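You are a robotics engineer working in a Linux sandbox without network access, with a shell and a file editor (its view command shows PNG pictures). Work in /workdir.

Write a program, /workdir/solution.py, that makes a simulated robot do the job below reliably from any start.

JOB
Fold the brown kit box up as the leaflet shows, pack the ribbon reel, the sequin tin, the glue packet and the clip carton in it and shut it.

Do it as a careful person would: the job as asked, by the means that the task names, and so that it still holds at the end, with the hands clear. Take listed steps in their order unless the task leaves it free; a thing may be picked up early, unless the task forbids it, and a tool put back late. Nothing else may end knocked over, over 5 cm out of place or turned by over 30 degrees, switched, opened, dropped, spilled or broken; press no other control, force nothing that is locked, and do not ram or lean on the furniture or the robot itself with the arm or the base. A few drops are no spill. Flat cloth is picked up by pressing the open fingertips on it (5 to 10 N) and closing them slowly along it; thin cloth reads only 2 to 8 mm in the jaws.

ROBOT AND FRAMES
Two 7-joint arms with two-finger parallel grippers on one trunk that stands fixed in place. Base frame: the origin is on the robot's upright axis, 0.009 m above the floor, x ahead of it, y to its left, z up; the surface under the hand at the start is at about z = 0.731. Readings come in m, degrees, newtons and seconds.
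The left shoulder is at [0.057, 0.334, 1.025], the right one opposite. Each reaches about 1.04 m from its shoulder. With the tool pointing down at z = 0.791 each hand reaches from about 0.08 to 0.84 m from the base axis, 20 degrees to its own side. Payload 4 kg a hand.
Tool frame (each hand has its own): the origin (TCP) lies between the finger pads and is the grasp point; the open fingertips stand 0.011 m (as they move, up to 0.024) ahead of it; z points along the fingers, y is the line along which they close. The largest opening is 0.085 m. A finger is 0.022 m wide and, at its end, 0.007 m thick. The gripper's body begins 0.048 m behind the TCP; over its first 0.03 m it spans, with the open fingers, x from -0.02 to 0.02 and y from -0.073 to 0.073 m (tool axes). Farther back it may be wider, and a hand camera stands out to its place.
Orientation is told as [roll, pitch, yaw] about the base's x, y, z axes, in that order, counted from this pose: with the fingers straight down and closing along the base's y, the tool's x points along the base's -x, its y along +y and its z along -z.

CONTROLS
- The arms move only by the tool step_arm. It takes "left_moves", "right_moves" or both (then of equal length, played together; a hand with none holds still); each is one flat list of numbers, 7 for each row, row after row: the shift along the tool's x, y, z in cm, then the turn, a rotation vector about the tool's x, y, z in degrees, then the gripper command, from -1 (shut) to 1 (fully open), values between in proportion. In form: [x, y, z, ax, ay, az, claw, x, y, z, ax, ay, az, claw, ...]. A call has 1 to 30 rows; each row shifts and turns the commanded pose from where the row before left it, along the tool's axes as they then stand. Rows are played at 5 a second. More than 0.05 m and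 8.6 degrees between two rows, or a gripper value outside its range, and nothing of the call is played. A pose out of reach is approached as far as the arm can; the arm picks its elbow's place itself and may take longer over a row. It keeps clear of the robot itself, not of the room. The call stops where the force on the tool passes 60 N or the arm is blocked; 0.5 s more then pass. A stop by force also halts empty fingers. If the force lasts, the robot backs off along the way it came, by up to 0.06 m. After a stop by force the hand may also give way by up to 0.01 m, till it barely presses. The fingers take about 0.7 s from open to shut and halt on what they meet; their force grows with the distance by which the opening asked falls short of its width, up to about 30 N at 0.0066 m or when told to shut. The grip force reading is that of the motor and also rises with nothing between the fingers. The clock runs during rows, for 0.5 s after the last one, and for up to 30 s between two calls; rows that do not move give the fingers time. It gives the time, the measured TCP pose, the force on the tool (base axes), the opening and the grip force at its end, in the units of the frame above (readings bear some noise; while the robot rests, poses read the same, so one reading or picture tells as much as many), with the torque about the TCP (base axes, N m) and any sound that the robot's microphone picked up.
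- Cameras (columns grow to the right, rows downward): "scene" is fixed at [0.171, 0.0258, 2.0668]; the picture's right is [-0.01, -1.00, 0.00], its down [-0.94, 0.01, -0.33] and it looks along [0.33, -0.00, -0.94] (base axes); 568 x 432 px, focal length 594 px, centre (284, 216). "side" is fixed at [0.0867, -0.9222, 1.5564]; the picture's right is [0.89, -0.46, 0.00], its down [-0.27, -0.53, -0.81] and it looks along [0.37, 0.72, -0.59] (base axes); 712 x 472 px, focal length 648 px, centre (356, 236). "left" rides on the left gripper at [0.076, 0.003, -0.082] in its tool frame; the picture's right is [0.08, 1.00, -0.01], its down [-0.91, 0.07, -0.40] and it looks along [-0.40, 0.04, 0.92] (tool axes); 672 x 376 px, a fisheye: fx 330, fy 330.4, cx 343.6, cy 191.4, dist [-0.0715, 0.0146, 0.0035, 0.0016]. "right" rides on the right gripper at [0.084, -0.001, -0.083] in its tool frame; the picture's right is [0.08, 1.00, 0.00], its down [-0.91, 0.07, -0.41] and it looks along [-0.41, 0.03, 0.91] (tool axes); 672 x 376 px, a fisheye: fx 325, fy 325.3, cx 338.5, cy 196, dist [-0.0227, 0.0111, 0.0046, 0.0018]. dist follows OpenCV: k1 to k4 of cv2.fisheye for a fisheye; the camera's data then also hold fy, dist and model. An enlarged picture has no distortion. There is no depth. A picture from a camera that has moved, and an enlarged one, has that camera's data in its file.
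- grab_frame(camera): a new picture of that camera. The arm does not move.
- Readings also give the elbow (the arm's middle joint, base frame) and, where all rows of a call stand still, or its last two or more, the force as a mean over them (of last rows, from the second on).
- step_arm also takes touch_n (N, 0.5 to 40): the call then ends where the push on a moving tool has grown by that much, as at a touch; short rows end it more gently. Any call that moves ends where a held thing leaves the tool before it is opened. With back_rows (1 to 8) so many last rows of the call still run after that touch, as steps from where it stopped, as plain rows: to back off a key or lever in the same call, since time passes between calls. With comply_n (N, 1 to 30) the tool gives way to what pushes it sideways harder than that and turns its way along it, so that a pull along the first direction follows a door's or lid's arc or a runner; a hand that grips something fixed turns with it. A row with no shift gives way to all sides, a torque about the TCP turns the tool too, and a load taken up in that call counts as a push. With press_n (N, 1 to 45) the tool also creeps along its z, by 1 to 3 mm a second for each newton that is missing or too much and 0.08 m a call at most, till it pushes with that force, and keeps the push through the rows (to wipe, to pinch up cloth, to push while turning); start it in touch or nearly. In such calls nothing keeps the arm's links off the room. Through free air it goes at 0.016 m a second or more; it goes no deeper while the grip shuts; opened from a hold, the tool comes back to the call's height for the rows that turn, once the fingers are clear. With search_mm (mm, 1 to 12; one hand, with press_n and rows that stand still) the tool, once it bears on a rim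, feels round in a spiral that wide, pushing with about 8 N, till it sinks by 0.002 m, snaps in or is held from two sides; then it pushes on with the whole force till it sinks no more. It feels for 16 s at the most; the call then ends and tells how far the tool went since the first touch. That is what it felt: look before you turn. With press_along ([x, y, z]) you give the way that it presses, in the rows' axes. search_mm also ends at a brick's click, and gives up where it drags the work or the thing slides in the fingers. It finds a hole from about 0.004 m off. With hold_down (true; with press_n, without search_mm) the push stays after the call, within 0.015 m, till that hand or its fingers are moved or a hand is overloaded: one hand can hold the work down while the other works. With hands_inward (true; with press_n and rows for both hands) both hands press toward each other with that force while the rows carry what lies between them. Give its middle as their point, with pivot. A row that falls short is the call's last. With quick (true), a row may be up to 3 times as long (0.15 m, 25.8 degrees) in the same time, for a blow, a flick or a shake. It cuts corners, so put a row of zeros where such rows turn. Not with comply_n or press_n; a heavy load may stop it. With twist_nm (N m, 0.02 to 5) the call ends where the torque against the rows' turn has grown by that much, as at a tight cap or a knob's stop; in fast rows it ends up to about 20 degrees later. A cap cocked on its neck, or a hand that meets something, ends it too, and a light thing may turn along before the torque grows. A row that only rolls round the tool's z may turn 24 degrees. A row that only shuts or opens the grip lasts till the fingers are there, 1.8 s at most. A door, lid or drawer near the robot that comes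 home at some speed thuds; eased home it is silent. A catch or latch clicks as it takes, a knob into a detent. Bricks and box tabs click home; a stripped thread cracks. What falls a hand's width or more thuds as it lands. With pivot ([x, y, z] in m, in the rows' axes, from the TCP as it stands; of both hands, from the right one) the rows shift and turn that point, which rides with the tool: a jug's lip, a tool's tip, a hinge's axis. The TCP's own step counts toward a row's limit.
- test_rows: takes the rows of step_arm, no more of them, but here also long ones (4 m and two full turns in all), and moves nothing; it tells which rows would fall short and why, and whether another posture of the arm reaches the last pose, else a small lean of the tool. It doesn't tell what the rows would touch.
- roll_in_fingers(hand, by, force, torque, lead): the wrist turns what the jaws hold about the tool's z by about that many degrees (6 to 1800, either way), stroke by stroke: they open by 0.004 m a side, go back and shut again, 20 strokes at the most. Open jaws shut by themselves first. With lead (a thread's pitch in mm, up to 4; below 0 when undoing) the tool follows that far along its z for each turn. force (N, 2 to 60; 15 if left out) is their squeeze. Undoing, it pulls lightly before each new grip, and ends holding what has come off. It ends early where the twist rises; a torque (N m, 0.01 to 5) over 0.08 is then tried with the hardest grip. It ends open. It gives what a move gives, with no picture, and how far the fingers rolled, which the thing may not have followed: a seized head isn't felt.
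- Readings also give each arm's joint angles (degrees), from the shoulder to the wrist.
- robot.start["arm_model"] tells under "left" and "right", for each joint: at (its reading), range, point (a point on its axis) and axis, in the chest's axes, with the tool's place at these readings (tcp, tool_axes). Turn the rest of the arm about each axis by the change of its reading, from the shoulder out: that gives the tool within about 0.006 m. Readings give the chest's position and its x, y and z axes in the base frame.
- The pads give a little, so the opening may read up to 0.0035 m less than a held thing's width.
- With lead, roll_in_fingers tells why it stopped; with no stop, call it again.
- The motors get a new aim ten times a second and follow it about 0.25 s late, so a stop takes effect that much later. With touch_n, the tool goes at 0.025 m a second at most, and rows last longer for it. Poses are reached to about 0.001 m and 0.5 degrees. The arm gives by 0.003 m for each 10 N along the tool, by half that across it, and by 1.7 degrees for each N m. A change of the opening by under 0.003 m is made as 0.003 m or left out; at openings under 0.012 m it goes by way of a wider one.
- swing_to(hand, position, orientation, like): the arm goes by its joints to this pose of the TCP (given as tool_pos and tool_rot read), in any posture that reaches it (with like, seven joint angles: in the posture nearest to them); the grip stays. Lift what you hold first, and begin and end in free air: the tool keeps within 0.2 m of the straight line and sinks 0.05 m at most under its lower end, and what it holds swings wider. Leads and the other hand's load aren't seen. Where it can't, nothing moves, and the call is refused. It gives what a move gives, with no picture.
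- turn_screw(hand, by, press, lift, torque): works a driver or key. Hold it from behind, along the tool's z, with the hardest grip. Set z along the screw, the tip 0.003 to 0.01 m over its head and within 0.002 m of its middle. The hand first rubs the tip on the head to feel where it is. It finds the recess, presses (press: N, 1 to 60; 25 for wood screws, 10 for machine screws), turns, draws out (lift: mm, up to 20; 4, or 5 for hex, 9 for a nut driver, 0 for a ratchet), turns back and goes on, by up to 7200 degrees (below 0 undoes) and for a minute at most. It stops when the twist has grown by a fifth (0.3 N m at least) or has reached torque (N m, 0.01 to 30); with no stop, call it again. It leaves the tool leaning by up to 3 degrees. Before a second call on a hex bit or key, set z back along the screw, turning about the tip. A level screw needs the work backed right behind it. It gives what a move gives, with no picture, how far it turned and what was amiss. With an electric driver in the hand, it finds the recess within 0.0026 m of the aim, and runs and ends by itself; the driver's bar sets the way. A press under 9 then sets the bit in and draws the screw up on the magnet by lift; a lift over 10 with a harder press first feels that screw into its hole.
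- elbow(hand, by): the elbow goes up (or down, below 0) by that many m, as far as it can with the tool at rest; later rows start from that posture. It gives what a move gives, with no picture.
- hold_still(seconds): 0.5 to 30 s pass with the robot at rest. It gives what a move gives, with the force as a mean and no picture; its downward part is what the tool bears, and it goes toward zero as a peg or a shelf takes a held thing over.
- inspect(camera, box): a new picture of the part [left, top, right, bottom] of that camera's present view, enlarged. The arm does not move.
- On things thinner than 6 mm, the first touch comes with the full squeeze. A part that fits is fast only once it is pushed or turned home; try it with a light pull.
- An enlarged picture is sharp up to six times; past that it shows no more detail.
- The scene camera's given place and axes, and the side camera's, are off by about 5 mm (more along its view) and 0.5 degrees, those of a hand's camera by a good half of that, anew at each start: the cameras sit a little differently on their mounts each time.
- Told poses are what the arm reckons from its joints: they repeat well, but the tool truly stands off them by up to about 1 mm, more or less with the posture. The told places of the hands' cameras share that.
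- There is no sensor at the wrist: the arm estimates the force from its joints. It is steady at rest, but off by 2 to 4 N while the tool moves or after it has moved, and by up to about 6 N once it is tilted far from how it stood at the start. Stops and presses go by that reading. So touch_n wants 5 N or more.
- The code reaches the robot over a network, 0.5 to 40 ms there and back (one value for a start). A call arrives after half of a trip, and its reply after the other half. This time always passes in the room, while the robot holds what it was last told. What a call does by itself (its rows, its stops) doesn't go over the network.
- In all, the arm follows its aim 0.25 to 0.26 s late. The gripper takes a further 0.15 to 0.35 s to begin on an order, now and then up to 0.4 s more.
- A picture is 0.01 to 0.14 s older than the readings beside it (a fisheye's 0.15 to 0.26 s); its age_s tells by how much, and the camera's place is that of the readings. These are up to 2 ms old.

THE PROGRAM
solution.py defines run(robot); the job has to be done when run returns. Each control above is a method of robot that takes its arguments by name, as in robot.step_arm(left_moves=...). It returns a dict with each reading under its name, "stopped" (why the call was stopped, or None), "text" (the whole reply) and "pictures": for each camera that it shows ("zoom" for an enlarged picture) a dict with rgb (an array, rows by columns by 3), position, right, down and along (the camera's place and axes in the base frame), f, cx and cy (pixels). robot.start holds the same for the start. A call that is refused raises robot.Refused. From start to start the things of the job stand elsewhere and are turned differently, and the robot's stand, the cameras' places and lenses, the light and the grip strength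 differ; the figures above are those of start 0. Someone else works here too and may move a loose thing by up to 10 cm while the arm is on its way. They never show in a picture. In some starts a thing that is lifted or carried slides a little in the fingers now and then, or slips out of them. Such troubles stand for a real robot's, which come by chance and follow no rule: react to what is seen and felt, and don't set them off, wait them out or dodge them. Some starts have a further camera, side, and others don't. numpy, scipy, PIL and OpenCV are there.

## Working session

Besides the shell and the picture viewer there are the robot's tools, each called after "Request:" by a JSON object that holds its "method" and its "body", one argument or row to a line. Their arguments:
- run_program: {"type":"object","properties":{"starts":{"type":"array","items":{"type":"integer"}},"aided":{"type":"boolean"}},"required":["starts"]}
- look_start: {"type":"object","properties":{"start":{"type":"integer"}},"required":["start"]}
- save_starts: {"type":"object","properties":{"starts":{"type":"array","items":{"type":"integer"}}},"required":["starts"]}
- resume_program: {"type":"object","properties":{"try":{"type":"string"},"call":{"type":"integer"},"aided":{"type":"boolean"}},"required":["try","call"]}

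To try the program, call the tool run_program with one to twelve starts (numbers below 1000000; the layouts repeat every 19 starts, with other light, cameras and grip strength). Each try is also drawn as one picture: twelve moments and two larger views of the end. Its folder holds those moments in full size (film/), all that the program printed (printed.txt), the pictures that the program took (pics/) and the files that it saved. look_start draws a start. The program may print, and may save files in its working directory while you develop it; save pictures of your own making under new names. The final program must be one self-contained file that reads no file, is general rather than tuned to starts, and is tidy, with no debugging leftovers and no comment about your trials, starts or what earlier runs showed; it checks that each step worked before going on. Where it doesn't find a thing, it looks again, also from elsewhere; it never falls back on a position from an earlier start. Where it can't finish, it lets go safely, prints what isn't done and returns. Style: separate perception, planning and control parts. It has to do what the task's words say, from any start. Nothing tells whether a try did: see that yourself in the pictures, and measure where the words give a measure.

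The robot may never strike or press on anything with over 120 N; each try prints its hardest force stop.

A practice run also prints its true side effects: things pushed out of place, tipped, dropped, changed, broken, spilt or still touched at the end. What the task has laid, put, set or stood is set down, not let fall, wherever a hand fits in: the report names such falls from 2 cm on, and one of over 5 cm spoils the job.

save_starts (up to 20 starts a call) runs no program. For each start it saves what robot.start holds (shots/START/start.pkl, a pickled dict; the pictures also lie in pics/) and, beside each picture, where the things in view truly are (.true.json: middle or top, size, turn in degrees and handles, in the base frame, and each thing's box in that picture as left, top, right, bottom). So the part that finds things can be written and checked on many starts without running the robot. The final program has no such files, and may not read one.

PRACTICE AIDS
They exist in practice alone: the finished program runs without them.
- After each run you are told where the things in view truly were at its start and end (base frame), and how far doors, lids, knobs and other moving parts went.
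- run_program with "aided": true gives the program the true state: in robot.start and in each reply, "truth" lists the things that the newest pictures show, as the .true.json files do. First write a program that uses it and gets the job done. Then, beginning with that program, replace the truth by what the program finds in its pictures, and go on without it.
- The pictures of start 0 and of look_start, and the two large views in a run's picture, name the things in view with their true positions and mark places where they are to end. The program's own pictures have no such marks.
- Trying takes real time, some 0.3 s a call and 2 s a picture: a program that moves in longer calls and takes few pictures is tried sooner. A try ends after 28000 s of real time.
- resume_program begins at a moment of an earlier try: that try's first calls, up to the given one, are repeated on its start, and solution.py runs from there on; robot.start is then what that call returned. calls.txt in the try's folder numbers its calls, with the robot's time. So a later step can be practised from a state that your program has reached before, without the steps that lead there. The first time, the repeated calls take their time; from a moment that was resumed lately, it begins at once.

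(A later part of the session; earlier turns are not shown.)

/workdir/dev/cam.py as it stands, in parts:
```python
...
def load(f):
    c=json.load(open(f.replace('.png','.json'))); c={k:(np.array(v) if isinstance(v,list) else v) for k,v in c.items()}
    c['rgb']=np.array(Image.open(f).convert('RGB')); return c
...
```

```bash
cd /workdir && cat dev/ops2.py
```

```text
class Holder:
    def __init__(s,A,F,h,spot,R,force=28): s.A,s.F,s.h,s.spot,s.R,s.force=A,F,h,spot,R,force
    def way(s,side=(0,0)): return s.F.way((*s.spot,3),s.R,0,(*side,-s.force))
    def up(s,z=80): return s.F.way((*s.spot,z),s.R)
    def down(s): return [s.up(),s.up(10),s.up(3),s.F.way((*s.spot,3),s.R,0,(0,0,-s.force/2)),s.way()]
    def off(s): return [s.F.way((*s.spot,3),s.R,0,(0,0,-s.force/2)),s.up(3),s.up(7),s.up()]
class Flap:
    def __init__(s,A,F,h,RR,H,n,L): s.A,s.F,s.h,s.RR,s.H,s.n,s.L=A,F,h,RR,np.array(H,float),np.array(n,float),L
    def pt(s,d,z,fn=0,fz=0): return s.F.way((*(s.H+s.n*d),z),s.RR,0,(*(s.n*fn),fz))
    def lift(s,hold,pre=17,top=80,bite=3,low=12,first=17):
        A,h,L,pt=s.A,s.h,s.L,s.pt; o=hold.h; E=-L-5
        hd=lambda f: hold.way(-s.n*f*pre/17)
        A.move({h:[pt(E-7,75),pt(E-7,10),pt(E-7,4)]}); A.trim(h)
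        A.move({h:[pt(E-6,0,0,-4),pt(E,0,4,-6),pt(E+bite/2,-1,first*.7,-7),pt(E+bite,-1,first+2,-7)],o:[hd(0),hd(2),hd(8),hd(13)]})
        def lift(t,N=pre):
            T=np.interp(t,[0,15],[60/L,200/L]); N=np.interp(t,[0,15],[first,N])
            return pt(-(L-bite)*cos(t)-1.5*sin(t)-5,1.5+(L-bite)*sin(t)-1.5*cos(t),N*cos(t)+T*sin(t),T*cos(t)-N*sin(t))
        ts=sweep(0,top,8)
        A.move({h:[lift(t) for t in ts],o:[hd(13*cos(t)+2*sin(t)) for t in ts]})
        A.move({h:[lift(top,4),pt(-L*cos(top)-12,L+6),pt(-L-20,L+6),pt(-L-20,low)],o:[hd(0)]})
    def under(s,t,gap=0): return s.pt(-s.L*cos(t)-1.5*sin(t)-13-gap,max(s.L*sin(t)-14,4))
    def over(s,t):
        r=s.L-10; T=150/r; cs,cz=np.interp(t,[130,150],[13,5]),np.interp(t,[130,150],[6,0])
        return s.pt(-r*cos(t)-1.5*sin(t)-cs,r*sin(t)-1.5*cos(t)+1.5-cz,T*sin(t),T*cos(t))
    def press(s,top,dwell,first=35):
        A,h=s.A,s.h
        A.move({h:[s.under(t) for t in sweep(first,90,11)]+[s.over(t) for t in sweep(100,top,11)]})
        if dwell: A.wait(dwell)
        A.robot.grab_frame(camera=h)
        A.move({h:[s.over(t) for t in sweep(top,95,16)]+[s.under(75),s.under(50)]})
        A.robot.grab_frame(camera=h)
    def away(s): return [s.pt(-s.L*.64-14,80)]
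FOOT=np.array([(11,7),(7.5,13),(-7.5,13),(-11,7),(-11,-7),(-7.5,-13),(7.5,-13),(11,-7)])
def ear(A,F,h,RR,su,sv,top,dwell):
    H=np.array([81.5*su,82.5*sv]); a=np.array([0,sv]); b=np.array([-su,0])
    foot=FOOT@(F.axes.T@RR)[:2,:2].T
    def pt(e,z=8,gap=0,r=36):
        d=a*cos(e)+b*sin(e); n=-a*sin(e)+b*cos(e)
        return F.way((*(H+r*d-(1.5+gap+(foot@n).max())*n),z),RR)
    A.move({h:[pt(0,80,28),pt(0,10,28)]}); A.trim(h); A.move({h:[pt(e) for e in sweep(0,top,12)]})
    if dwell: A.wait(dwell)
    A.robot.grab_frame(camera=h)
    A.move({h:[pt(e) for e in sweep(top,60,18)]+[pt(60,80)]})
    A.robot.grab_frame(camera=h)

def raise_front(A,F,hold,look,U=45):
    h='left'
    def under(a,p=None):
        if p is None: p=np.interp(a,[0,12,50,90],[36,52,54,54])
        l=np.interp(a,[25,75],[20,0]); d=np.interp(a,[20,80],[21,11])
        e=np.array([-54*cos(a)-49*cos(a+p)-1.5*sin(a+p),1.5+54*sin(a)+49*sin(a+p)-1.5*cos(a+p)])
        if a+p+l<90: e=e-d*np.array([-sin(l),cos(l)])
        else: e=e-d*np.array([-cos(a+p),sin(a+p)])
        k=np.interp(a+p+l,[125,150],[1,0])
        e=e-(5+8*k)*np.array([cos(l),sin(l)])-6*k*(a+p+l>90)*np.array([-sin(l),cos(l)])
        return F.way((U,86.5-e[0],max(e[1],4)),F.tool(180,0,l),0,(0,-2.5,0))
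    def over(p):
        r=np.interp(p,[85,95],[38,28]); k=np.interp(p,[85,95],[5,-5]); T=130/r
        c=np.array([r*sin(p)-1.5*cos(p)-k,56+r*cos(p)+1.5*sin(p)])
        return F.way((U,87.5-c[0],c[1]+1),F.tool(180,np.interp(p,[55,100],[0,7])),0,(0,-T*max(cos(p),0),-T))
    A.move({h:[F.way((0,212,30),F.tool(180)),F.way((U,212,30),F.tool(180,0,20)),F.way((U,206,5),F.tool(180,0,20))]}); A.trim(h)
    A.move({h:[under(0,20),under(0)]+[under(t) for t in sweep(0,15,4)]+[under(t) for t in sweep(20,84,8)]}); look()
    for ps in((55,62,70),(80,90),(100,110),(120,),(128,135)):
        A.move({h:[over(p) for p in ps]}); look()
def tuck(A,F,hold,look,U=-45):
    h='right'; R=F.tool(0,-8)
    def pt(z,w,gap=0): return F.way((U,88+gap-w/2,z),R,w)
    A.move({h:hold.off()+[F.way((-30,-100,110),F.tool(-170)),F.way((-30,-100,110),F.tool(-90)),F.way((U,-100,110),R,50),pt(85,50,7)]}); A.trim(h); look()
    A.move({h:[pt(55,50,7),pt(26,50,5)]},step=8); look()
    for ws in((42,34),(26,18)):
        A.move({h:[pt(24,w,0) for w in ws for _ in(0,1)]}); look()
    A.move({h:[pt(24,10,0)]*2}); look()
    A.move({h:[pt(24,2,-4)]*2}); look()
    RL=F.tool(180,7)
    A.move({'left':[F.way((45,50,65),RL),F.way((45,82,65),RL),F.way((45,82,52),RL,0,(0,0,-10))]},step=10); look()
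    A.move({'left':[F.way((45,82,52),RL,0,(0,0,-25))]},step=10); look()
    A.move({'left':[F.way((45,82,65),RL)]}); A.move({h:[pt(24,25,7)]*3}); look()
TIP=np.array([(sx*x,sy*y,z) for x,y,z in((10,5,0),(11,7,-2),(7.5,13,-7)) for sx in(1,-1) for sy in(1,-1)],float)
def touch(F,P,n,R,force=0,drag=(0,0,0)):
    n=np.asarray(n,float); V=TIP@(F.axes.T@R).T; d=V@n; w=np.exp(-(d-d.min())/1.0); c=w@V/w.sum(); c+=n*(d.min()-c@n)
    return F.way(np.asarray(P)-c,R,0,-n*force+np.asarray(drag))
def lidpt(F,K,L,r=147,f=1.0,drag=0,l=42):
    t=K+L; P=np.array([0,-86.5-48*cos(K)-r*cos(t),1.5+48*sin(K)+r*sin(t)]); n=np.array([0,-sin(t),-cos(t)])
    return touch(F,P+1.5*n,n,F.tool(-90,0,-l),f,(0,drag,0))
def raise_back(A,F,look):
    h='right'; R=F.tool(-90,0,-42)
    def grip(K,w=0,r=19):
        L=min(K*.7,9); f=np.interp(K,[0,48],[100,74]); t=K+L
        return F.way((0,-86.5-48*cos(K)-162.2*cos(t)-r*cos(t+f),1.5+48*sin(K)+162.2*sin(t)+r*sin(t+f)),F.tool(-180,0,t+f-90),w)
    A.move({h:[grip(0,30,70),grip(0,30,55)]}); A.trim(h)
    A.move({h:[grip(0,30),grip(0,0),grip(0,0)]})
    A.move({h:[grip(K) for K in sweep(0,48,5)]}); A.wait(2); look()
    A.move({h:[grip(K) for K in sweep(48,15,6)]+[grip(15,36),grip(15,36),grip(15,36,95)]}); look()
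    A.move({h:[F.way((0,-340,160),R),F.way((0,-340,13),R)]}); A.trim(h); look()
    A.move({h:[lidpt(F,K,0) for K in sweep(5,45,5)]}); look()
    A.move({h:[lidpt(F,K,(K-45)/4) for K in sweep(50,90,5)]}); look()
    A.wait(6)
    A.move({h:[lidpt(F,K,0) for K in sweep(90,30,7)]}); look()
def lidframe(K,L):
    t=K+L; return np.array([0,-86.5-48*cos(K),1.5+48*sin(K)]),np.array([0,-cos(t),sin(t)]),np.array([0,sin(t),cos(t)])
def wingpt(F,R,su,K,L,W,f=0,s=122,d=22,gap=0):
    o,a,b=lidframe(K,L); x=np.array([su,0,0.])
    n=x*sin(W)-b*cos(W); P=o+s*a+76.5*x+d*(x*cos(W)+b*sin(W))+(1.5+gap)*n
    return touch(F,P,n,R,f,b*1.0)
def pack(A,F,h,t,spot,yaw,high):
    c=np.array(t['centre'])*1000; sz=np.array(t['size'])*1000; G=Frame(c[0],c[1],F.origin[2],F.yaw if h=='left' else t['yaw']); w=sz[1]
    R=G.tool(yaw if h=='left' else 0); Q=F.tool(yaw); o=min(w+22,85); g=w-3
    A.move({h:[G.way((0,0,high),R,o),G.way((0,0,40),R,o)]}); A.trim(h)
    A.move({h:[G.way((0,0,4),R,o),G.way((0,0,4),R,g),G.way((0,0,4),R,g)]},step=20); log('  size',f1(sz),A.reading[h+'_grip_force'])
    A.move({h:[G.way((0,0,high),R,g),F.way((*spot,high),Q,g),F.way((*spot,60),Q,g),F.way((*spot,20),Q,g)]}); A.trim(h)
    A.move({h:[F.way((*spot,7),Q,g)]+[F.way((*spot,7),Q,w+6)]*3},step=8)
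    A.move({h:[F.way((*spot,high),Q,w+6)]})
def raise_back(A,F,look,hold):
    h='right'; R=F.tool(0,-30)
    def w(K,L,gap=0,f=3.5): return wingpt(F,R,-1,K,L,63,0 if gap else f,112,15,gap)
    a=w(0,0,25); a=a._replace(tip=np.r_[a.tip[:2],w(0,0).tip[2]],push=np.zeros(3))
    A.move({h:[a._replace(tip=a.tip+[0,0,70]),a]}); A.trim(h)
    A.move({h:[w(0,0)]*2},step=10); look()
    A.move({h:[w(K,min(K*.7,10)) for K in sweep(0,45,4)]}); look()
    A.move({h:[w(K,10) for K in sweep(50,90,5)]}); look()
    A.wait(6)
    A.move({h:[w(K,0,f=2) for K in sweep(90,30,7)]+[w(30,0,40)]}); look()
def squeeze(A,F,K0,look):
    def both(K,L,W,gap=0,s=122,d=22,up=0):
        o,a,b=lidframe(K,L); r={}
        for h,su,yaw in(('left',-1,0),('right',1,-180)):
            R=F.tool(yaw,su*np.interp(W,[80,95],[5,12]),np.interp(K+L,[40,90,155],[-8,-22,-32])*(1 if su>0 else 0))
            w=wingpt(F,R,su,K,L,95,4.5 if W==95 else 0,s,d)
            r[h]=w._replace(tip=w.tip+F.axes@[su*gap,0,up],push=w.push*(W==95)+F.axes@(-a*(K>60)))
        return r
    def go(l,**k): A.move({h:[x[h] for x in l] for h in HANDS},**k)
    go([both(K0,0,60,45,up=130),both(K0,0,60,45)]); A.trim('left'); A.trim('right')
    go([both(K0,0,60,6),both(K0,0,95)],step=8); look()
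    go([both(K,(K-K0)/5,95) for K in sweep(K0,70,4)]); look()
    go([both(K,(K-K0)/5,95) for K in sweep(74,90,4)]); zoom_at(A.robot,'side',F.world((0,-30,90)),200)
    for Ls in((14,20,26,32),(37,42),(48,54),(61,68)):
        go([both(90,L,95) for L in Ls]); look()
        if np.linalg.norm(A.force('right'))>14: raise SystemError
    go([both(90,68,94,15),both(90,68,94,15,up=80)]); look()
def fork(F,K,L,inn=0,gap=0,s=112,w=38):
    o,a,b=lidframe(K,L); R=F.tool(-148,np.interp(K+L,[45,100],[-28,-15]),np.interp(K+L,[45,100],[10,0])); X=F.axes.T@R
    B=o+s*a+np.array([np.interp(inn,[0,.25,1],[-85,-78,-55])-gap,0,0])+b*np.interp(inn,[0,.25,1],[9,-1.5,-1.5])
    return F.way(B-11*X[:,0]-w/2*X[:,1],R,w,b*1.0+[4*inn,0,0])
```

View /workdir/start0/pics/000_scene.png

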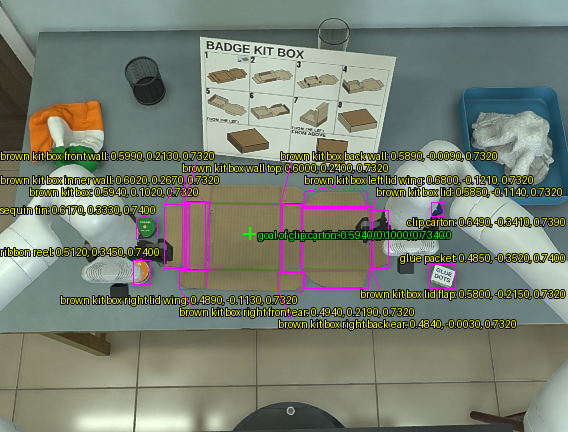

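```bash
cd /workdir && ls pics runs | head -120; cat dev/e12.py; echo ------; cat dev/e11.py; echo -----; cat dev/e10.py; echo ----; cat dev/e13.py; echo ----; cat dev/e14.py
```

```text
pics:
a.png
b.png
m0.png
m1.png

runs:
002_start0
003_start0
004_start0
005_start0
006_start0
007_start0
008_start0
009_start0
010_start0
011_start0
012_start0
013_start0
014_start0
015_start0
016_start0
017_start0
018_start0
019_start0
020_start0
021_start0
022_start0
023_start0
024_start0
025_start0
026_start0
027_start0
028_start0
029_start0
030_start0
031_start0
032_start0
033_start0
034_start0
035_start0
036_start0
037_start0
038_start0
039_start0
040_start0
041_start0
042_start0
043_start0
def run(robot):
    robot,A=dev_resume(robot,*RESUME); F=DEV.F=Frame(544.4,104.4,730.8,-0.3)
    look=lambda: robot.grab_frame(camera='side')
    RL=F.tool(270,0,10)
    a=fork(F,25,0,0,30)
    A.move({'left':[F.way((20,93,80),RL),F.way((20,93,55),RL),F.way((20,93,49),RL,0,(0,0,-25))],'right':[a._replace(tip=a.tip+[0,0,150]),a]}); A.trim('right')
    A.move({'right':[fork(F,K,0) for K in sweep(25,55,5)]}); look()
    A.move({'right':[fork(F,K,(K-55)/2.4) for K in sweep(58,90,4)]}); look()
    A.move({'right':[fork(F,90,15,i) for i in (.1,.25,.4,.6,.8,1)]}); zoom_at(robot,'side',F.world((0,-30,90)),200); robot.grab_frame(camera='right')
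    for Ls in((20,26,32),(37,42),(48,54),(61,68)):
        A.move({'right':[fork(F,90,L,1) for L in Ls]}); look()
        if np.linalg.norm(A.force('right'))>15: return
    R=F.tool(-90,-5,-25)
    def top(L,f=2,gap=0):
        o,a,b=lidframe(90,L); return touch(F,o+a*90-b*(1.5+gap)+[-45,0,0],-b,R,f)
    a=fork(F,90,68,1,8)
    A.move({'right':[a,a._replace(tip=a.tip+[0,0,40]),top(68,0,40)]}); look()
    A.move({'right':[top(68),top(72)]},step=10); look()
    A.move({'left':[F.way((20,93,49),RL),F.way((20,93,57),RL),F.way((20,87,55),RL)]},step=5); look()
    A.move({'right':[top(79)]},step=5); look()
    if np.linalg.norm(A.force('right'))<12:
        A.move({'left':[F.way((20,100,58),RL)]})
        A.move({'right':[top(85),top(91,5)]},step=5); look()
        A.wait(8)
    A.move({'right':[top(90,0,10),top(90,0,90)]}); look()
    A.wait(25)
    zoom_at(robot,'side',F.world((0,0,40)),200)
------
def run(robot):
    robot,A=dev_resume(robot,*RESUME); F=DEV.F=Frame(543.4,100.7,730.8,-0.4)
    look=lambda: robot.grab_frame(camera='right')
    hold=Holder(A,Frame(542.2,101.7,730.8,-0.6),'left',(0,-200),F.tool(270,0,22),24)
    RR=F.tool(-270)
    near=Flap(A,F,'right',RR,(-76.5,-245),(1,0),39.8); far=Flap(A,F,'right',RR,(76.5,-245),(-1,0),39.8)
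    near.lift(hold); A.move({'right':[near.under(t) for t in sweep(35,98,11)]}); A.wait(5); look(); A.move({'right':[near.under(t) for t in (70,50,35)]})
    A.move({'right':near.away()+[F.way((-100,-320,80),RR),F.way((120,-320,80),RR)]})
    far.lift(hold); A.move({'right':[far.under(t) for t in sweep(35,98,11)]}); A.wait(5); look(); A.move({'right':[far.under(t) for t in (70,50,35)]})
    F=tframe(robot,None)
    flap=Flap(A,F,'right',F.tool(-180),(0,-296.7),(0,1),38.3)
    A.move({'right':far.away()+[F.way((100,-340,80),RR)]})
    flap.lift(hold); flap.press(170,6)
    A.move({'right':flap.away(),'left':hold.off()})
    hold=Holder(A,F,'left',(0,-20),F.tool(270,0,25),25)
    A.move({'left':[F.way((0,-200,110),hold.R),hold.up(110)]+hold.down()})
    F=tframe(robot,'right')
    raise_back(A,F,lambda: robot.grab_frame(camera='side'),hold)
    A.move({'left':hold.off()+[F.way((0,240,200),F.tool(180),85)],'right':[F.way((-130,-330,130),F.tool(0,-30)),F.way((0,-440,240),F.tool(-90),85)]})
    robot.grab_frame(camera='left'); T=dict(DEV.T); look(); T.update(DEV.T); T=T or {k:dict(centre=[.5,y,0],size=[.05]*3,yaw=-90) for k,y in(('ribbon reel',.33),('sequin tin',.33),('glue packet',-.35),('clip carton',-.35))}
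    pack(A,F,'left',T['ribbon reel'],(-30,24),180,100)
    pack(A,F,'left',T['sequin tin'],(30,24),180,100)
    A.move({'left':[F.way((0,240,120),F.tool(270))]})
    pack(A,F,'right',T['glue packet'],(-30,-36),-90,240)
    pack(A,F,'right',T['clip carton'],(30,-36),-90,240)
    F=tframe(robot,'right')
    K0=DEV.T['back wall']['now'] if DEV.T else 40
    A.move({'right':[F.way((100,-200,250),F.tool(-180))],'left':[F.way((-120,200,250),F.tool(135)),F.way((-120,100,250),F.tool(0))]})
    look=lambda: robot.grab_frame(camera='side')
    squeeze(A,F,K0,look)
    F=tframe(robot,None); R=F.tool(0)
    def top(L,f=2,gap=0):
        o,a,b=lidframe(90,L); return touch(F,o+a*130-b*(1.5+gap),-b,R,f,(0,f/3,0))
    A.move({'right':[F.way((60,-250,200),F.tool(-180))]})
    A.move({'left':[top(60,0,25),top(68),top(79)]},step=15); look()
    if np.linalg.norm(A.force('left'))<12:
        A.move({'left':[top(85),top(91,4)]},step=5); look()
        A.wait(8)
    A.move({'left':[top(90,0,10),top(90,0,110)]}); look()
    A.wait(25)
    zoom_at(robot,'side',F.world((0,0,40)),200)
-----
def run(robot):
    robot,A=dev_resume(robot,*RESUME); F=DEV.F=Frame(543.3,101.9,730.8,-0.4)
    look=lambda: robot.grab_frame(camera='side')
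    DEV.strict=False; RL=F.tool(270,0,10)
    A.move({'left':[F.way((0,93,57),RL),F.way((0,97,56),RL)]})
    A.move({'right':[lidpt(F,90,73,125)]})
    A.move({'left':[F.way((0,84,55),RL)]},step=5); look()
    A.move({'right':[lidpt(F,90,79,125)]},step=5); look()
    if np.linalg.norm(A.force('right'))<8:
        A.move({'left':[F.way((0,100,58),RL)]})
        for L in(85,89): A.move({'right':[lidpt(F,90,L,125)]},step=5); look()
        for f in(4,10): A.move({'right':[lidpt(F,90,92,125,f,0)]}); look()
        A.wait(8); look()
    A.move({'right':[lidpt(F,90,L,125,0) for L in(88,80,60,20)]}); look()
    A.wait(5)
    zoom_at(robot,'side',F.world((0,0,40)),200)
----
def run(robot):
    robot,A=dev_resume(robot,*RESUME); F=DEV.F=Frame(544.5,100.6,730.8,-0.6)
    look=lambda: robot.grab_frame(camera='right'); hold=Holder(A,F,'left',(0,-20),F.tool(270,0,25),25)
    A.move({'left':hold.off()+[F.way((0,240,200),F.tool(180),85)],'right':[F.way((-140,-240,220),F.tool(-30)),F.way((0,-440,240),F.tool(-90),85)]})
    robot.grab_frame(camera='left'); T=dict(DEV.T); look(); T.update(DEV.T); T=T or {k:dict(centre=[.5,y,0],size=[.05]*3,yaw=-90) for k,y in(('ribbon reel',.33),('sequin tin',.33),('glue packet',-.35),('clip carton',-.35))}
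    pack(A,F,'left',T['ribbon reel'],(-30,24),180,100)
    pack(A,F,'left',T['sequin tin'],(30,24),180,100)
    A.move({'left':[F.way((0,240,120),F.tool(270))]})
    pack(A,F,'right',T['glue packet'],(-30,-36),-90,240)
    pack(A,F,'right',T['clip carton'],(30,-36),-90,240)
    F=tframe(robot,'right')
    K0=DEV.T['back wall']['now'] if DEV.T else 40
    A.move({'right':[F.way((100,-200,250),F.tool(-180))],'left':[F.way((-120,200,250),F.tool(135)),F.way((-120,100,250),F.tool(0))]})
    look=lambda: robot.grab_frame(camera='side')
    squeeze(A,F,K0,look)
    F=tframe(robot,None); R=F.tool(0)
    def top(L,f=2,gap=0):
        o,a,b=lidframe(90,L); return touch(F,o+a*130-b*(1.5+gap),-b,R,f,(0,f/3,0))
    A.move({'right':[F.way((60,-250,200),F.tool(-180))]})
    A.move({'left':[top(60,0,25),top(68),top(79)]},step=15); look()
    if np.linalg.norm(A.force('left'))<12:
        A.move({'left':[top(85),top(91,4)]},step=5); look()
        A.wait(8)
    A.move({'left':[top(90,0,10),top(90,0,110)]}); look()
    A.wait(25)
    zoom_at(robot,'side',F.world((0,0,40)),200)
----
def run(robot):
    robot,A=dev_resume(robot,*RESUME); F=DEV.F=Frame(544.7,100.7,730.8,-0.3); K0=39.5
    A.move({'right':[F.way((100,-200,250),F.tool(-180))],'left':[F.way((-120,200,250),F.tool(135)),F.way((-120,100,250),F.tool(0))]})
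    look=lambda: robot.grab_frame(camera='side')
    squeeze(A,F,K0,look)
    F=tframe(robot,None); R=F.tool(0)
    def top(L,f=2,gap=0):
        o,a,b=lidframe(90,L); return touch(F,o+a*130-b*(1.5+gap),-b,R,f,(0,f/3,0))
    A.move({'right':[F.way((60,-250,200),F.tool(-180))]})
    A.move({'left':[top(60,0,25),top(68),top(79)]},step=15); look()
    if np.linalg.norm(A.force('left'))<12:
        A.move({'left':[top(85),top(91,4)]},step=5); look()
        A.wait(8)
    A.move({'left':[top(90,0,10),top(90,0,110)]}); look()
    A.wait(25)
    zoom_at(robot,'side',F.world((0,0,40)),200)
```

```bash
cd /workdir && python3 -c "
import json
t=json.load(open('shots/0/pics/000_scene.true.json')) if __import__('os').path.exists('shots/0/pics/000_scene.true.json') else None
for x in t: print(x)
"; ls shots/0 shots/0/pics
```

```text
time_s
things
shots/0:
pics
start.pkl

shots/0/pics:
000_left.json
000_left.png
000_left.true.json
000_right.json
000_right.png
000_right.true.json
000_scene.json
000_scene.png
000_scene.true.json
000_side.json
000_side.png
000_side.true.json
```

```bash
cd /workdir && python3 -c "
import json
t=json.load(open('shots/0/pics/000_scene.true.json'))
for x in t['things']: print(x)
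"; ls runs/002_start0/pics runs/003_start0/pics | head -40
```

```text
{'name': 'brown kit box', 'centre': [0.594, 0.102, 0.732], 'size': [0.163, 0.173, 0.003], 'yaw': 177.0, 'tilt': 0, 'foot_top_z': [0.731, 0.734], 'box': [205, 203, 282, 271]}
{'name': 'ribbon reel', 'centre': [0.512, 0.345, 0.74], 'size': [0.053, 0.053, 0.018], 'yaw': -66.0, 'tilt': 0, 'foot_top_z': [0.731, 0.749], 'box': [133, 260, 150, 284]}
{'name': 'brown kit box inside', 'top': [0.594, 0.1, 0.734], 'size': [0.136, 0.136], 'yaw': 177.0}
{'name': 'sequin tin', 'centre': [0.617, 0.333, 0.74], 'size': [0.051, 0.051, 0.019], 'yaw': -93.0, 'tilt': 0, 'foot_top_z': [0.731, 0.749], 'box': [136, 217, 157, 239]}
{'name': 'glue packet', 'centre': [0.485, -0.352, 0.74], 'size': [0.047, 0.038, 0.019], 'yaw': -113.0, 'tilt': 0, 'foot_top_z': [0.731, 0.75], 'box': [429, 264, 455, 288]}
{'name': 'clip carton', 'centre': [0.649, -0.341, 0.739], 'size': [0.051, 0.033, 0.018], 'yaw': -75.0, 'tilt': 0, 'foot_top_z': [0.731, 0.748], 'box': [431, 202, 443, 216]}
{'name': 'brown kit box lid flap', 'centre': [0.58, -0.215, 0.732], 'handles': [[0.579, -0.227, 0.732]], 'moves': 'turns', 'axis': [-1.0, 0.04, 0.0], 'pivot': [0.581, -0.195, 0.732], 'now': 0.0, 'shut_open': [90.0, 0.0], 'box': [370, 210, 388, 268]}
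{'name': 'brown kit box right lid wing', 'centre': [0.489, -0.113, 0.732], 'handles': [[0.475, -0.123, 0.732]], 'moves': 'turns', 'axis': [0.04, 1.0, 0.0], 'pivot': [0.508, -0.111, 0.732], 'now': 0.0, 'shut_open': [90.0, 0.0], 'box': [304, 269, 368, 288]}
{'name': 'brown kit box lid', 'centre': [0.585, -0.114, 0.732], 'moves': 'turns', 'axis': [-1.0, 0.04, 0.0], 'pivot': [0.588, -0.032, 0.732], 'now': 0.0, 'shut_open': [90.0, 0.0], 'box': [301, 206, 372, 271]}
{'name': 'brown kit box right front ear', 'centre': [0.494, 0.219, 0.732], 'handles': [[0.499, 0.242, 0.732]], 'moves': 'turns', 'axis': [1.0, -0.04, 0.0], 'pivot': [0.492, 0.19, 0.732], 'now': -0.0, 'shut_open': [90.0, 0.0], 'box': [179, 270, 206, 289]}
{'name': 'brown kit box left lid wing', 'centre': [0.68, -0.121, 0.732], 'handles': [[0.693, -0.133, 0.732]], 'moves': 'turns', 'axis': [-0.04, -1.0, 0.0], 'pivot': [0.661, -0.117, 0.732], 'now': 0.0, 'shut_open': [90.0, 0.0], 'box': [304, 191, 367, 208]}
{'name': 'brown kit box right back ear', 'centre': [0.484, -0.003, 0.732], 'handles': [[0.487, -0.024, 0.732]], 'moves': 'turns', 'axis': [-1.0, 0.04, 0.0], 'pivot': [0.484, 0.024, 0.732], 'now': 0.0, 'shut_open': [90.0, 0.0], 'box': [278, 272, 303, 291]}
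{'name': 'brown kit box inner wall', 'centre': [0.602, 0.267, 0.732], 'handles': [[0.602, 0.283, 0.732]], 'moves': 'turns', 'axis': [1.0, -0.04, 0.0], 'pivot': [0.601, 0.243, 0.732], 'now': 0.0, 'shut_open': [90.0, 0.0], 'box': [164, 204, 186, 268]}
{'name': 'brown kit box wall top', 'centre': [0.6, 0.24, 0.732], 'moves': 'turns', 'axis': [1.0, -0.04, 0.0], 'pivot': [0.6, 0.237, 0.732], 'now': -0.0, 'shut_open': [90.0, 0.0], 'box': [182, 204, 189, 268]}
{'name': 'brown kit box back wall', 'centre': [0.589, -0.009, 0.732], 'moves': 'turns', 'axis': [-1.0, 0.04, 0.0], 'pivot': [0.59, 0.016, 0.732], 'now': -0.0, 'shut_open': [90.0, 0.0], 'box': [280, 204, 302, 271]}
{'name': 'brown kit box front wall', 'centre': [0.599, 0.213, 0.732], 'moves': 'turns', 'axis': [1.0, -0.04, 0.0], 'pivot': [0.598, 0.189, 0.732], 'now': -0.0, 'shut_open': [90.0, 0.0], 'box': [184, 202, 209, 270]}
runs/002_start0/pics:
000_left.json
000_left.png
000_right.json
000_right.png
000_scene.json
000_scene.png
000_side.json
000_side.png
001_zoom.json
001_zoom.png
002_zoom.json
002_zoom.png
003_zoom.json
003_zoom.png
004_zoom.json
004_zoom.png
005_zoom.json
005_zoom.png
006_zoom.json
006_zoom.png
007_zoom.json
007_zoom.png
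008_zoom.json
008_zoom.png
009_zoom.json
009_zoom.png
010_zoom.json
010_zoom.png

runs/003_start0/pics:
000_left.json
000_left.png
000_right.json
000_right.png
000_scene.json
000_scene.png
000_side.json
000_side.png
002_zoom.json
```

View /workdir/runs/002_start0/pics/001_zoom.png

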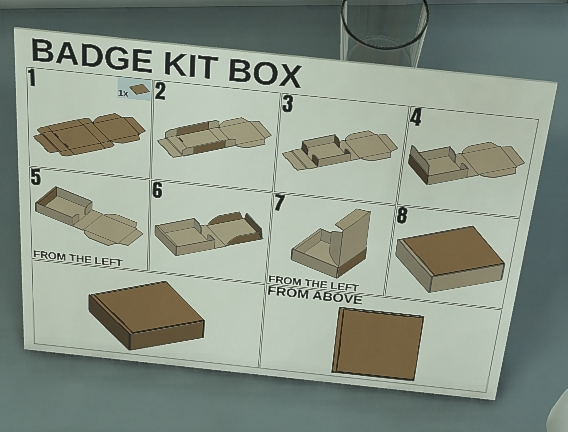

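```bash
cd /workdir && for r in 036 037; do echo == $r; cat runs/${r}_start0/log.txt | cut -c1-330; done
```

```text
== 036
#198 run |r 1.0,31.7,97.2 e=1.3,0.9,0.1 f=0.9,-2.3,-0.2 
#199 <lambda> grab_frame side T: back wall=90.5, front wall=89.4, inner wall=88.5, left lid wing=101.5, left side=89.2, lid=69.9, lid flap=88.5, right front ear=89.6, right lid wing=96.9, right side=90.6, wall top=90.7
#200 run |r 1.4,34.5,86.2 e=1.7,-1.1,6.0 f=5.4,5.9,-11.4 
#201 <lambda> grab_frame side T: back wall=90.6, front wall=89.4, inner wall=88.5, left lid wing=101.5, left side=89.2, lid=75.1, lid flap=90.8, right front ear=89.6, right lid wing=96.9, right side=90.6, wall top=90.7
#202 run |l 0.4,96.6,49.2 e=3.1,2.6,5.1 f=-2.6,-2.8,-8.6 |r 3.7,37.4,86.0 e=3.8,-4.0,16.1 f=7.2,14.4,-26.4 
#203 <lambda> grab_frame side T: back wall=90.7, front wall=89.4, inner wall=88.5, left lid wing=101.5, left side=89.3, lid=75.0, lid flap=91.0, right front ear=89.6, right lid wing=96.9, right side=90.6, wall top=90.9
#204 run |r 1.7,-51.6,159.7 e=1.8,1.1,-0.8 f=2.0,0.7,0.2 
#205 <lambda> grab_frame side T: back wall=66.3, front wall=90.6, inner wall=87.9, left lid wing=101.5, left side=89.5, lid=49.5, lid flap=92.8, right front ear=90.1, right lid wing=96.8, right side=90.6, wall top=91.2
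#206 run 
#207 run inspect side T: back wall=66.3, front wall=90.6, inner wall=87.9, left lid wing=101.5, left side=89.5, lid=49.5, lid flap=92.8, right front ear=90.1, right lid wing=96.8, right side=90.6, wall top=91.2
== 037
#198 run |l 0.4,97.6,55.0 
#199 run |r 0.9,40.8,93.5 
#200 run |l -0.0,84.6,53.6 
#201 <lambda> grab_frame side T: back wall=90.4, front wall=89.4, left lid wing=101.5, left side=89.2, lid=72.7, lid flap=104.4, right lid wing=96.9, right side=90.6, wall top=90.7
#202 run |r 1.4,44.7,80.9 e=1.6,0.8,0.1 f=1.5,-1.9,-0.9 
#203 <lambda> grab_frame side T: back wall=90.5, front wall=89.4, left lid wing=101.5, left side=89.2, lid=78.7, lid flap=106.9, right lid wing=96.9, right side=90.6, wall top=90.7
#204 run |l -0.3,100.3,57.3 
#205 run |r 0.9,46.7,67.7 
#206 <lambda> grab_frame side T: back wall=90.5, front wall=89.4, left lid wing=101.5, left side=89.2, lid=84.9, lid flap=102.9, right lid wing=96.9, right side=90.6, wall top=90.7
#207 run |r 1.1,47.3,58.7 e=1.3,0.8,-0.4 f=0.6,-2.1,-0.5 
#208 <lambda> grab_frame side T: back wall=90.5, front wall=89.4, left lid wing=101.5, left side=89.2, lid=89.2, lid flap=102.8, right lid wing=96.9, right side=90.6, wall top=90.7
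#209 run |r 1.1,47.1,52.0 e=1.8,1.2,2.1 f=1.4,-2.3,-3.6 
#210 <lambda> grab_frame side T: back wall=90.4, front wall=89.4, left lid wing=101.5, left side=89.4, lid=92.3, lid flap=103.3, right lid wing=96.9, right side=90.6, wall top=90.7
#211 run |r 1.1,47.1,51.8 e=2.7,2.4,7.2 f=1.5,-2.7,-8.5 
#212 <lambda> grab_frame side T: back wall=90.5, front wall=89.4, left lid wing=101.5, left side=89.5, lid=92.3, lid flap=103.4, right lid wing=96.9, right side=90.6, wall top=90.7
#213 run 
#214 <lambda> grab_frame side T: back wall=90.3, front wall=89.4, left lid wing=101.5, left side=89.5, lid=92.5, lid flap=104.0, right lid wing=96.9, right side=90.6, wall top=90.6
#215 run |r 2.1,-52.4,160.3 e=2.1,0.2,-0.2 f=2.3,-0.5,0.6 
#216 <lambda> grab_frame side T: back wall=60.0, front wall=89.4, inner wall=88.5, left lid wing=101.5, left side=89.5, lid=58.5, lid flap=102.9, right back ear=88.1, right lid wing=96.9, right side=90.6, wall top=90.6
#217 run 
#218 run inspect side T: back wall=60.0, front wall=89.4, inner wall=88.5, left lid wing=101.5, left side=89.5, lid=58.7, lid flap=102.9, right back ear=88.1, right lid wing=96.9, right side=90.6, wall top=90.6
```

```bash
cd /workdir && cat dev/mock.py; cat dev/e9.py; cat dev/e8.py; cat runs/035_start0/log.txt | cut -c1-200 | tail -60
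```

```text
"""kinematic stand-in: checks hand-hand clearance, reach and row limits of solution.py"""
import numpy as np,pickle,sys,os,importlib.util,glob
from scipy.spatial.transform import Rotation as Rot
R0=np.diag([-1.,1,-1]); SH={'left':np.array([57,334,1025.]),'right':np.array([57,-334,1025.])}
def prims(w):
    t=-32.94+np.sqrt(57.15**2-(w/2-4.9)**2); k=63+w/8.5
    return [('finger','b',(-11,11,-w/2-13,w/2+13,t-38,t)),('link1','b',(-18,18,-(w/2+k+15)/2+6,(w/2+k+15)/2-6,-36,t-38)),('link2','b',(-20,20,-k,k,-80,-36)),('base','c',(42,-145,-70)),('cam','b',(40,104,-22,22,-115,-66)),('wrist','c',(47,-355,-145))]
def pts(w):
    o=[]
    for n,k,a in prims(w):
        if k=='b': o+=[np.stack(np.meshgrid(*[np.linspace(a[2*i],a[2*i+1],int((a[2*i+1]-a[2*i])/14)+2) for i in range(3)]),-1).reshape(-1,3)]
        else: t,z=np.meshgrid(np.linspace(0,6.28,20),np.arange(a[1],a[2]+1,15)); o+=[np.c_[a[0]*np.cos(t.ravel()),a[0]*np.sin(t.ravel()),z.ravel()]]
    return np.vstack(o),np.concatenate([[p[0]]*len(x) for p,x in zip(prims(w),o)])
def clear(a,b):
    P,names=pts(a[2]); P=(P@a[1].T+a[0]-b[0])@b[1]; best=(1e9,)
    for n,k,g in prims(b[2]):
        if k=='b': g=np.reshape(g,(3,2)); q=np.abs(P-g.mean(1))-(g[:,1]-g[:,0])/2
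        else: q=np.c_[np.hypot(P[:,0],P[:,1])-g[0],np.abs(P[:,2]-(g[1]+g[2])/2)-(g[2]-g[1])/2]
        d=np.linalg.norm(np.maximum(q,0),axis=1)+np.minimum(q.max(1),0); i=d.argmin(); best=min(best,(round(d[i],1),str(names[i]),n))
    return best
def forearm(h,p,R):
    w=p-309.5*R[:,2]; d=w-SH[h]; L=min(np.linalg.norm(d),734); d=d/np.linalg.norm(d); a=(421**2-314**2+L*L)/(2*L); r=np.sqrt(max(421**2-a*a,0))
    side=np.cross([0,0,1],d); side/=np.linalg.norm(side); up=np.cross(d,side); e=SH[h]+a*d+r*(up*.7+side*.71*(1 if h=='left' else -1))
    return np.vstack([np.linspace(e,w,16),np.linspace(w,p-145*R[:,2],9)])
class Mock:
    class Refused(Exception): pass
    def __init__(s,start):
        s.start=start; s.n=0; s.t=0
        s.s={h:[np.array(start[h+'_tool_pos'])*1000,Rot.from_euler('xyz',start[h+'_tool_rot'],degrees=True).as_matrix()@R0,start[h+'_width']*1000] for h in SH}
    def reply(s):
        r=dict(s.start); r['stopped']=None; r['truth']=[]; s.n+=1
        for h,(p,R,w) in s.s.items():
            r[h+'_tool_pos']=p/1000; r[h+'_tool_rot']=Rot.from_matrix(R@R0).as_euler('xyz',degrees=True); r[h+'_width']=w/1000
        return r
    def step_arm(s,**kw):
        rows={h:np.reshape(kw[h+'_moves'],(-1,7)) for h in SH if h+'_moves' in kw}; worst=(1e9,); reach=0; near=999
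        n=len(next(iter(rows.values()))); s.t+=n*.2+.5
        for i in range(n):
            old={h:list(v) for h,v in s.s.items()}
            for f in(.5,1):
                for h,r in rows.items():
                    r=r[i]; assert np.linalg.norm(r[:3])<=5 and np.linalg.norm(r[3:6])<=8.6 and abs(r[6])<=1,r
                    p,R,w=old[h]; s.s[h]=[p+R@r[:3]*10*f,R@Rot.from_rotvec(r[3:6]*f,degrees=True).as_matrix(),(r[6]+1)*42.5]
                    reach=max(reach,np.linalg.norm(s.s[h][0]-309.5*s.s[h][1][:,2]-SH[h]))
                    near=min(near,np.linalg.norm(s.s[h][0]-309.5*s.s[h][1][:,2]-SH[h]))
                worst=min(worst,clear(s.s['left'],s.s['right'])+(i,),(round(np.linalg.norm(forearm('left',*s.s['left'][:2])[:,None]-forearm('right',*s.s['right'][:2]),axis=2).min()-95,1),'arm','arm',i))
        if worst[0]<LIM or reach>730 or near<290:
            fr=sys._getframe(1)
            while fr.f_code.co_name in('call','move'): fr=fr.f_back
            print(f'call {s.n+1} {fr.f_code.co_name}:{fr.f_lineno} clearance',*worst,'reach %.0f..%.0f'%(near,reach))
        return s.reply()
    def hold_still(s,seconds): s.t+=seconds; return s.reply()
    def grab_frame(s,camera): return s.reply()
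    def inspect(s,camera,box): return s.reply()
LIM=10
if __name__=='__main__':
    start=pickle.load(open('shots/0/start.pkl','rb'))
    if len(sys.argv)>1:
        start.update([h for h in pickle.load(open(glob.glob(f'runs/{sys.argv[1]}_*/hist.pkl')[0],'rb')) if h[0]<=int(sys.argv[2])][-1][2])
    sp=importlib.util.spec_from_file_location('sol',os.path.abspath('solution.py')); os.makedirs('/tmp/m',exist_ok=True); os.chdir('/tmp/m')
    m=importlib.util.module_from_spec(sp); sp.loader.exec_module(m); m.give=lambda h,t: np.zeros((3,3)); r=Mock(start); m.run(r); print('mock ok: calls',r.n,'time %.0f'%r.t)
def run(robot):
    robot,A=dev_resume(robot,*RESUME); F=DEV.F=Frame(543.4,101.2,730.8,-0.4)
    look=lambda: robot.grab_frame(camera='right')
    RR=F.tool(-270)
    near=Flap(A,F,'right',RR,(-76.5,-235),(1,0),39.8); far=Flap(A,F,'right',RR,(76.5,-235),(-1,0),39.8); flap=Flap(A,F,'right',F.tool(-180),(0,-296.7),(0,1),38.3)
    for p,top in((near,168),(far,168),(flap,178)):
        A.move({'right':p.away()}); p.press(top,6,60); A.move({'right':p.away()})
    F=tframe(robot,None)
    raise_back(A,F,look)
    hold=Holder(A,F,'left',(0,10),F.tool(270,0,20),15); RL=F.tool(270,0,10)
    A.move({'left':hold.off()+[F.way((0,93,80),RL),F.way((0,93,55),RL),F.way((0,93,50),RL,0,(0,0,-12))]})
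    A.move({'right':[lidpt(F,K,5) for K in sweep(35,90,7)]}); look()
    for Ls in((10,18,26,34),(40,46,52),(58,64,70),(75,80),(85,90)):
        A.move({'right':[lidpt(F,90,L,np.interp(L,[0,60],[147,125])) for L in Ls]}); robot.grab_frame(camera='side')
    A.move({'right':[lidpt(F,90,92,125,6,2)]}); A.wait(8); robot.grab_frame(camera='side')
    A.move({'right':[lidpt(F,90,L,125,0) for L in(88,80,60,20)]}); look()
    A.wait(5)
    zoom_at(robot,'side',F.world((0,0,40)),200)
def run(robot):
    robot,A=dev_resume(robot,*RESUME); F=DEV.F=Frame(543.4,100.7,730.8,-0.4)
    look=lambda: robot.grab_frame(camera='right')
    hold=Holder(A,Frame(542.2,101.7,730.8,-0.6),'left',(0,-200),F.tool(270,0,22),24)
    RR=F.tool(-270)
    near=Flap(A,F,'right',RR,(-76.5,-245),(1,0),39.8); far=Flap(A,F,'right',RR,(76.5,-245),(-1,0),39.8)
    near.lift(hold); near.press(150,5)
    A.move({'right':near.away()+[F.way((-100,-320,80),RR),F.way((120,-320,80),RR)]})
    far.F=F=tframe(robot,None)
    far.lift(hold); far.press(150,5)
    F=tframe(robot,None)
    flap=Flap(A,F,'right',F.tool(-180),(0,-296.7),(0,1),38.3)
    A.move({'right':far.away()+[F.way((100,-340,80),RR)]})
    flap.lift(hold); flap.press(160,5)
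    A.move({'right':flap.away(),'left':hold.off()})
    hold=Holder(A,F,'left',(0,10),F.tool(270,0,20),15)
    A.move({'left':[F.way((0,-200,110),hold.R),hold.up(110)]+hold.down()})
    F=tframe(robot,'right')
    zoom_at(robot,'side',F.world((0,-120,40)),260)
#151 run |r -114.8,-234.1,78.6 e=1.1,0.7,-1.4 f=1.1,0.8,0.1 
#152 press |l 1.3,10.8,6.1 e=4.7,-0.3,11.2 f=-1.0,-1.0,-20.1 |r -52.3,-234.3,8.4 e=0.9,1.1,1.1 f=3.3,-0.6,-5.1 
#153 press 
#154 press grab_frame right T: front wall=89.4, inner wall=88.4, left back ear=81.9, left front ear=89.6, left side=90.1, lid flap=95.6, right back ear=86.5, right lid wing=163.0, right side=90.7, wal
#155 press |r -116.3,-233.8,15.7 
#156 press grab_frame right T: front wall=89.4, inner wall=88.4, left back ear=81.9, left front ear=89.6, left side=90.1, right back ear=86.5, right lid wing=97.0, right side=90.7, wall top=90.7
#157 run |r -115.1,-233.8,79.7 
#158 run |r 116.3,-233.0,78.4 e=0.4,1.9,-1.6 f=0.8,0.8,0.0 
#159 press |l -0.2,10.9,5.9 e=3.2,-0.2,11.1 f=0.8,-1.9,-20.9 |r 52.5,-233.9,6.7 e=1.7,1.3,0.8 f=-1.7,2.2,-4.1 
#160 press 
#161 press grab_frame right T: front wall=89.4, inner wall=88.4, left back ear=81.9, left front ear=89.6, left lid wing=170.7, left side=90.1, lid flap=95.6, right back ear=86.5, right side=90.7, wall
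#162 press |r 116.4,-232.9,14.3 e=0.3,2.0,-2.2 f=0.7,0.1,-0.2 
#163 press grab_frame right T: front wall=89.4, inner wall=88.4, left back ear=81.9, left front ear=89.6, left lid wing=101.7, left side=90.1, right back ear=86.5, right side=90.7, wall top=90.7
#164 run |r 116.2,-233.4,77.3 e=0.3,1.5,-2.7 f=0.8,-0.4,-0.1 
#165 run |r 1.0,-333.3,77.9 e=1.0,1.7,-2.1 f=1.4,0.0,-0.2 
#166 press |r -0.1,-272.5,5.7 e=1.2,1.2,4.3 f=4.4,4.5,-13.4 
#167 press 
#168 press grab_frame right T: front wall=89.4, inner wall=88.4, left front ear=89.6, left lid wing=101.7, left side=90.0, lid flap=172.0, right back ear=86.5, right lid wing=96.9, right side=90.7, wa
#169 press |r 1.0,-334.0,14.3 e=1.0,1.4,-1.0 f=0.2,0.0,1.5 
#170 press grab_frame right T: front wall=89.4, inner wall=88.4, left back ear=81.9, left front ear=89.6, left side=90.0, lid flap=103.1, right back ear=86.5, right side=90.7, wall top=90.7
#171 run |r 1.3,-334.4,77.7 e=1.3,0.7,-2.3 f=0.3,-0.8,-0.3 
   frame 543.3,101.9,-0.4 7
#172 raise_back |r 1.6,-291.0,55.4 e=1.6,0.8,-0.9 f=0.5,-1.2,1.4 w=30.0 
#173 raise_back |r -0.1,-295.5,19.7 e=1.1,0.1,-1.3 f=1.4,-0.3,-0.5 w=2.7 
#174 raise_back |r -0.6,-175.8,201.4 e=0.8,-1.2,-1.1 f=-1.4,-0.8,2.2 w=2.7 
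#175 raise_back 
#176 <lambda> grab_frame right T: back wall=53.6, front wall=89.4, inner wall=88.5, left back ear=86.7, left front ear=89.6, left side=89.2, lid=10.3, lid flap=62.0, right back ear=87.8, right side=90
#177 raise_back |r -0.0,-248.4,168.9 e=1.2,0.6,-0.9 f=-0.1,-0.9,1.1 w=35.9 
#178 <lambda> grab_frame right T: back wall=20.4, front wall=89.4, inner wall=88.5, left back ear=81.9, left front ear=89.6, left side=89.2, lid flap=88.5, right back ear=86.6, right front ear=89.6, r
#179 raise_back |r -0.1,-339.6,12.1 e=1.1,0.9,-1.7 f=1.0,-0.9,0.3 
#180 <lambda> grab_frame right T: front wall=89.4, inner wall=88.5, left back ear=81.9, left front ear=89.6, left side=89.2, lid flap=88.5, right back ear=86.6, right front ear=89.6, right side=90.7, 
#181 raise_back |r 0.7,-231.8,130.9 e=1.4,0.7,-0.6 f=2.6,0.5,1.5 
#182 <lambda> grab_frame right T: front wall=89.4, inner wall=88.5, left front ear=89.6, left lid wing=101.6, left side=89.2, lid=5.5, lid flap=88.5, right back ear=87.0, right side=90.7, wall top=90.
#183 raise_back |r 0.1,-66.9,187.6 
#184 <lambda> grab_frame right T: back wall=90.5, front wall=89.4, inner wall=88.5, left front ear=89.6, left lid wing=101.6, left side=89.2, lid=10.6, lid flap=88.5, right side=90.7, wall top=90.7
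#185 raise_back 
#186 raise_back grab_frame side T: back wall=90.5, front wall=89.4, inner wall=88.5, left front ear=89.6, left lid wing=101.6, left side=89.2, lid=10.5, lid flap=88.5, right side=90.7, wall top=90.7
#187 raise_back |r 0.3,-262.4,88.5 e=1.0,0.2,-2.0 f=2.0,-0.8,-0.5 
#188 raise_back grab_frame side T: front wall=89.4, inner wall=88.5, left back ear=85.2, left front ear=89.6, left side=89.2, lid flap=88.5, right back ear=86.9, right side=90.7, wall top=90.7
#189 run |l -0.8,94.1,49.3 e=2.1,0.3,5.1 f=-1.1,-0.9,-10.5 
#190 run |r 0.7,-82.4,189.5 e=1.7,0.1,-0.6 f=1.5,-0.2,0.5 
#191 <lambda> grab_frame right T: back wall=89.0, front wall=89.4, inner wall=88.5, left front ear=89.6, left lid wing=101.6, left side=89.2, lid=6.2, lid flap=88.5, right lid wing=96.9, right side=90
#192 run |r 0.6,-19.5,155.0 e=1.7,0.4,-1.1 f=0.7,0.1,-1.0 
#193 run grab_frame side T: back wall=90.5, front wall=89.4, inner wall=88.5, left front ear=89.6, left lid wing=101.5, left side=89.2, lid=33.4, lid flap=88.5, right lid wing=96.9, right side=90.6, w
#194 run |r 0.3,17.6,134.0 e=1.5,0.0,-0.6 f=2.0,-0.5,0.1 
#195 run grab_frame side T: back wall=90.5, front wall=89.4, inner wall=88.5, left front ear=89.6, left lid wing=101.5, left side=89.2, lid=50.9, lid flap=88.5, right lid wing=96.9, right side=90.6, w
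#196 run |r 0.5,38.4,100.9 e=1.6,0.6,-0.1 f=1.9,0.1,-0.8 
#197 run grab_frame side T: back wall=90.5, front wall=89.4, inner wall=88.5, left front ear=89.6, left lid wing=101.5, left side=89.2, lid=69.1, lid flap=88.5, right lid wing=96.9, right side=90.6, w
#198 run |r 0.6,42.5,88.1 e=1.6,-1.2,8.1 f=4.0,6.7,-14.2 
#199 run grab_frame side T: back wall=90.6, front wall=89.4, inner wall=88.5, left front ear=89.6, left lid wing=101.5, left side=89.2, lid=75.1, lid flap=90.8, right lid wing=96.9, right side=90.6, w
#200 run |l -0.0,95.8,49.1 e=2.8,1.8,5.0 f=-3.1,-2.6,-7.7 |r 1.9,44.5,87.5 e=2.8,-1.7,29.1 f=10.8,15.0,-43.8 
#201 run grab_frame side T: back wall=90.6, front wall=89.5, inner wall=87.1, left front ear=89.6, left lid wing=101.5, left side=89.5, lid=75.1, lid flap=91.0, right lid wing=96.9, right side=90.6, w
#202 run |l 1.0,97.8,49.4 e=3.8,3.8,5.3 f=-0.2,-1.2,-1.8 |r 2.9,44.7,88.3 e=5.0,-2.1,38.3 f=2.4,1.1,-4.6 stopped in row 1 (right hand): the force on the tool passed its limit at 62 N (the reading
```

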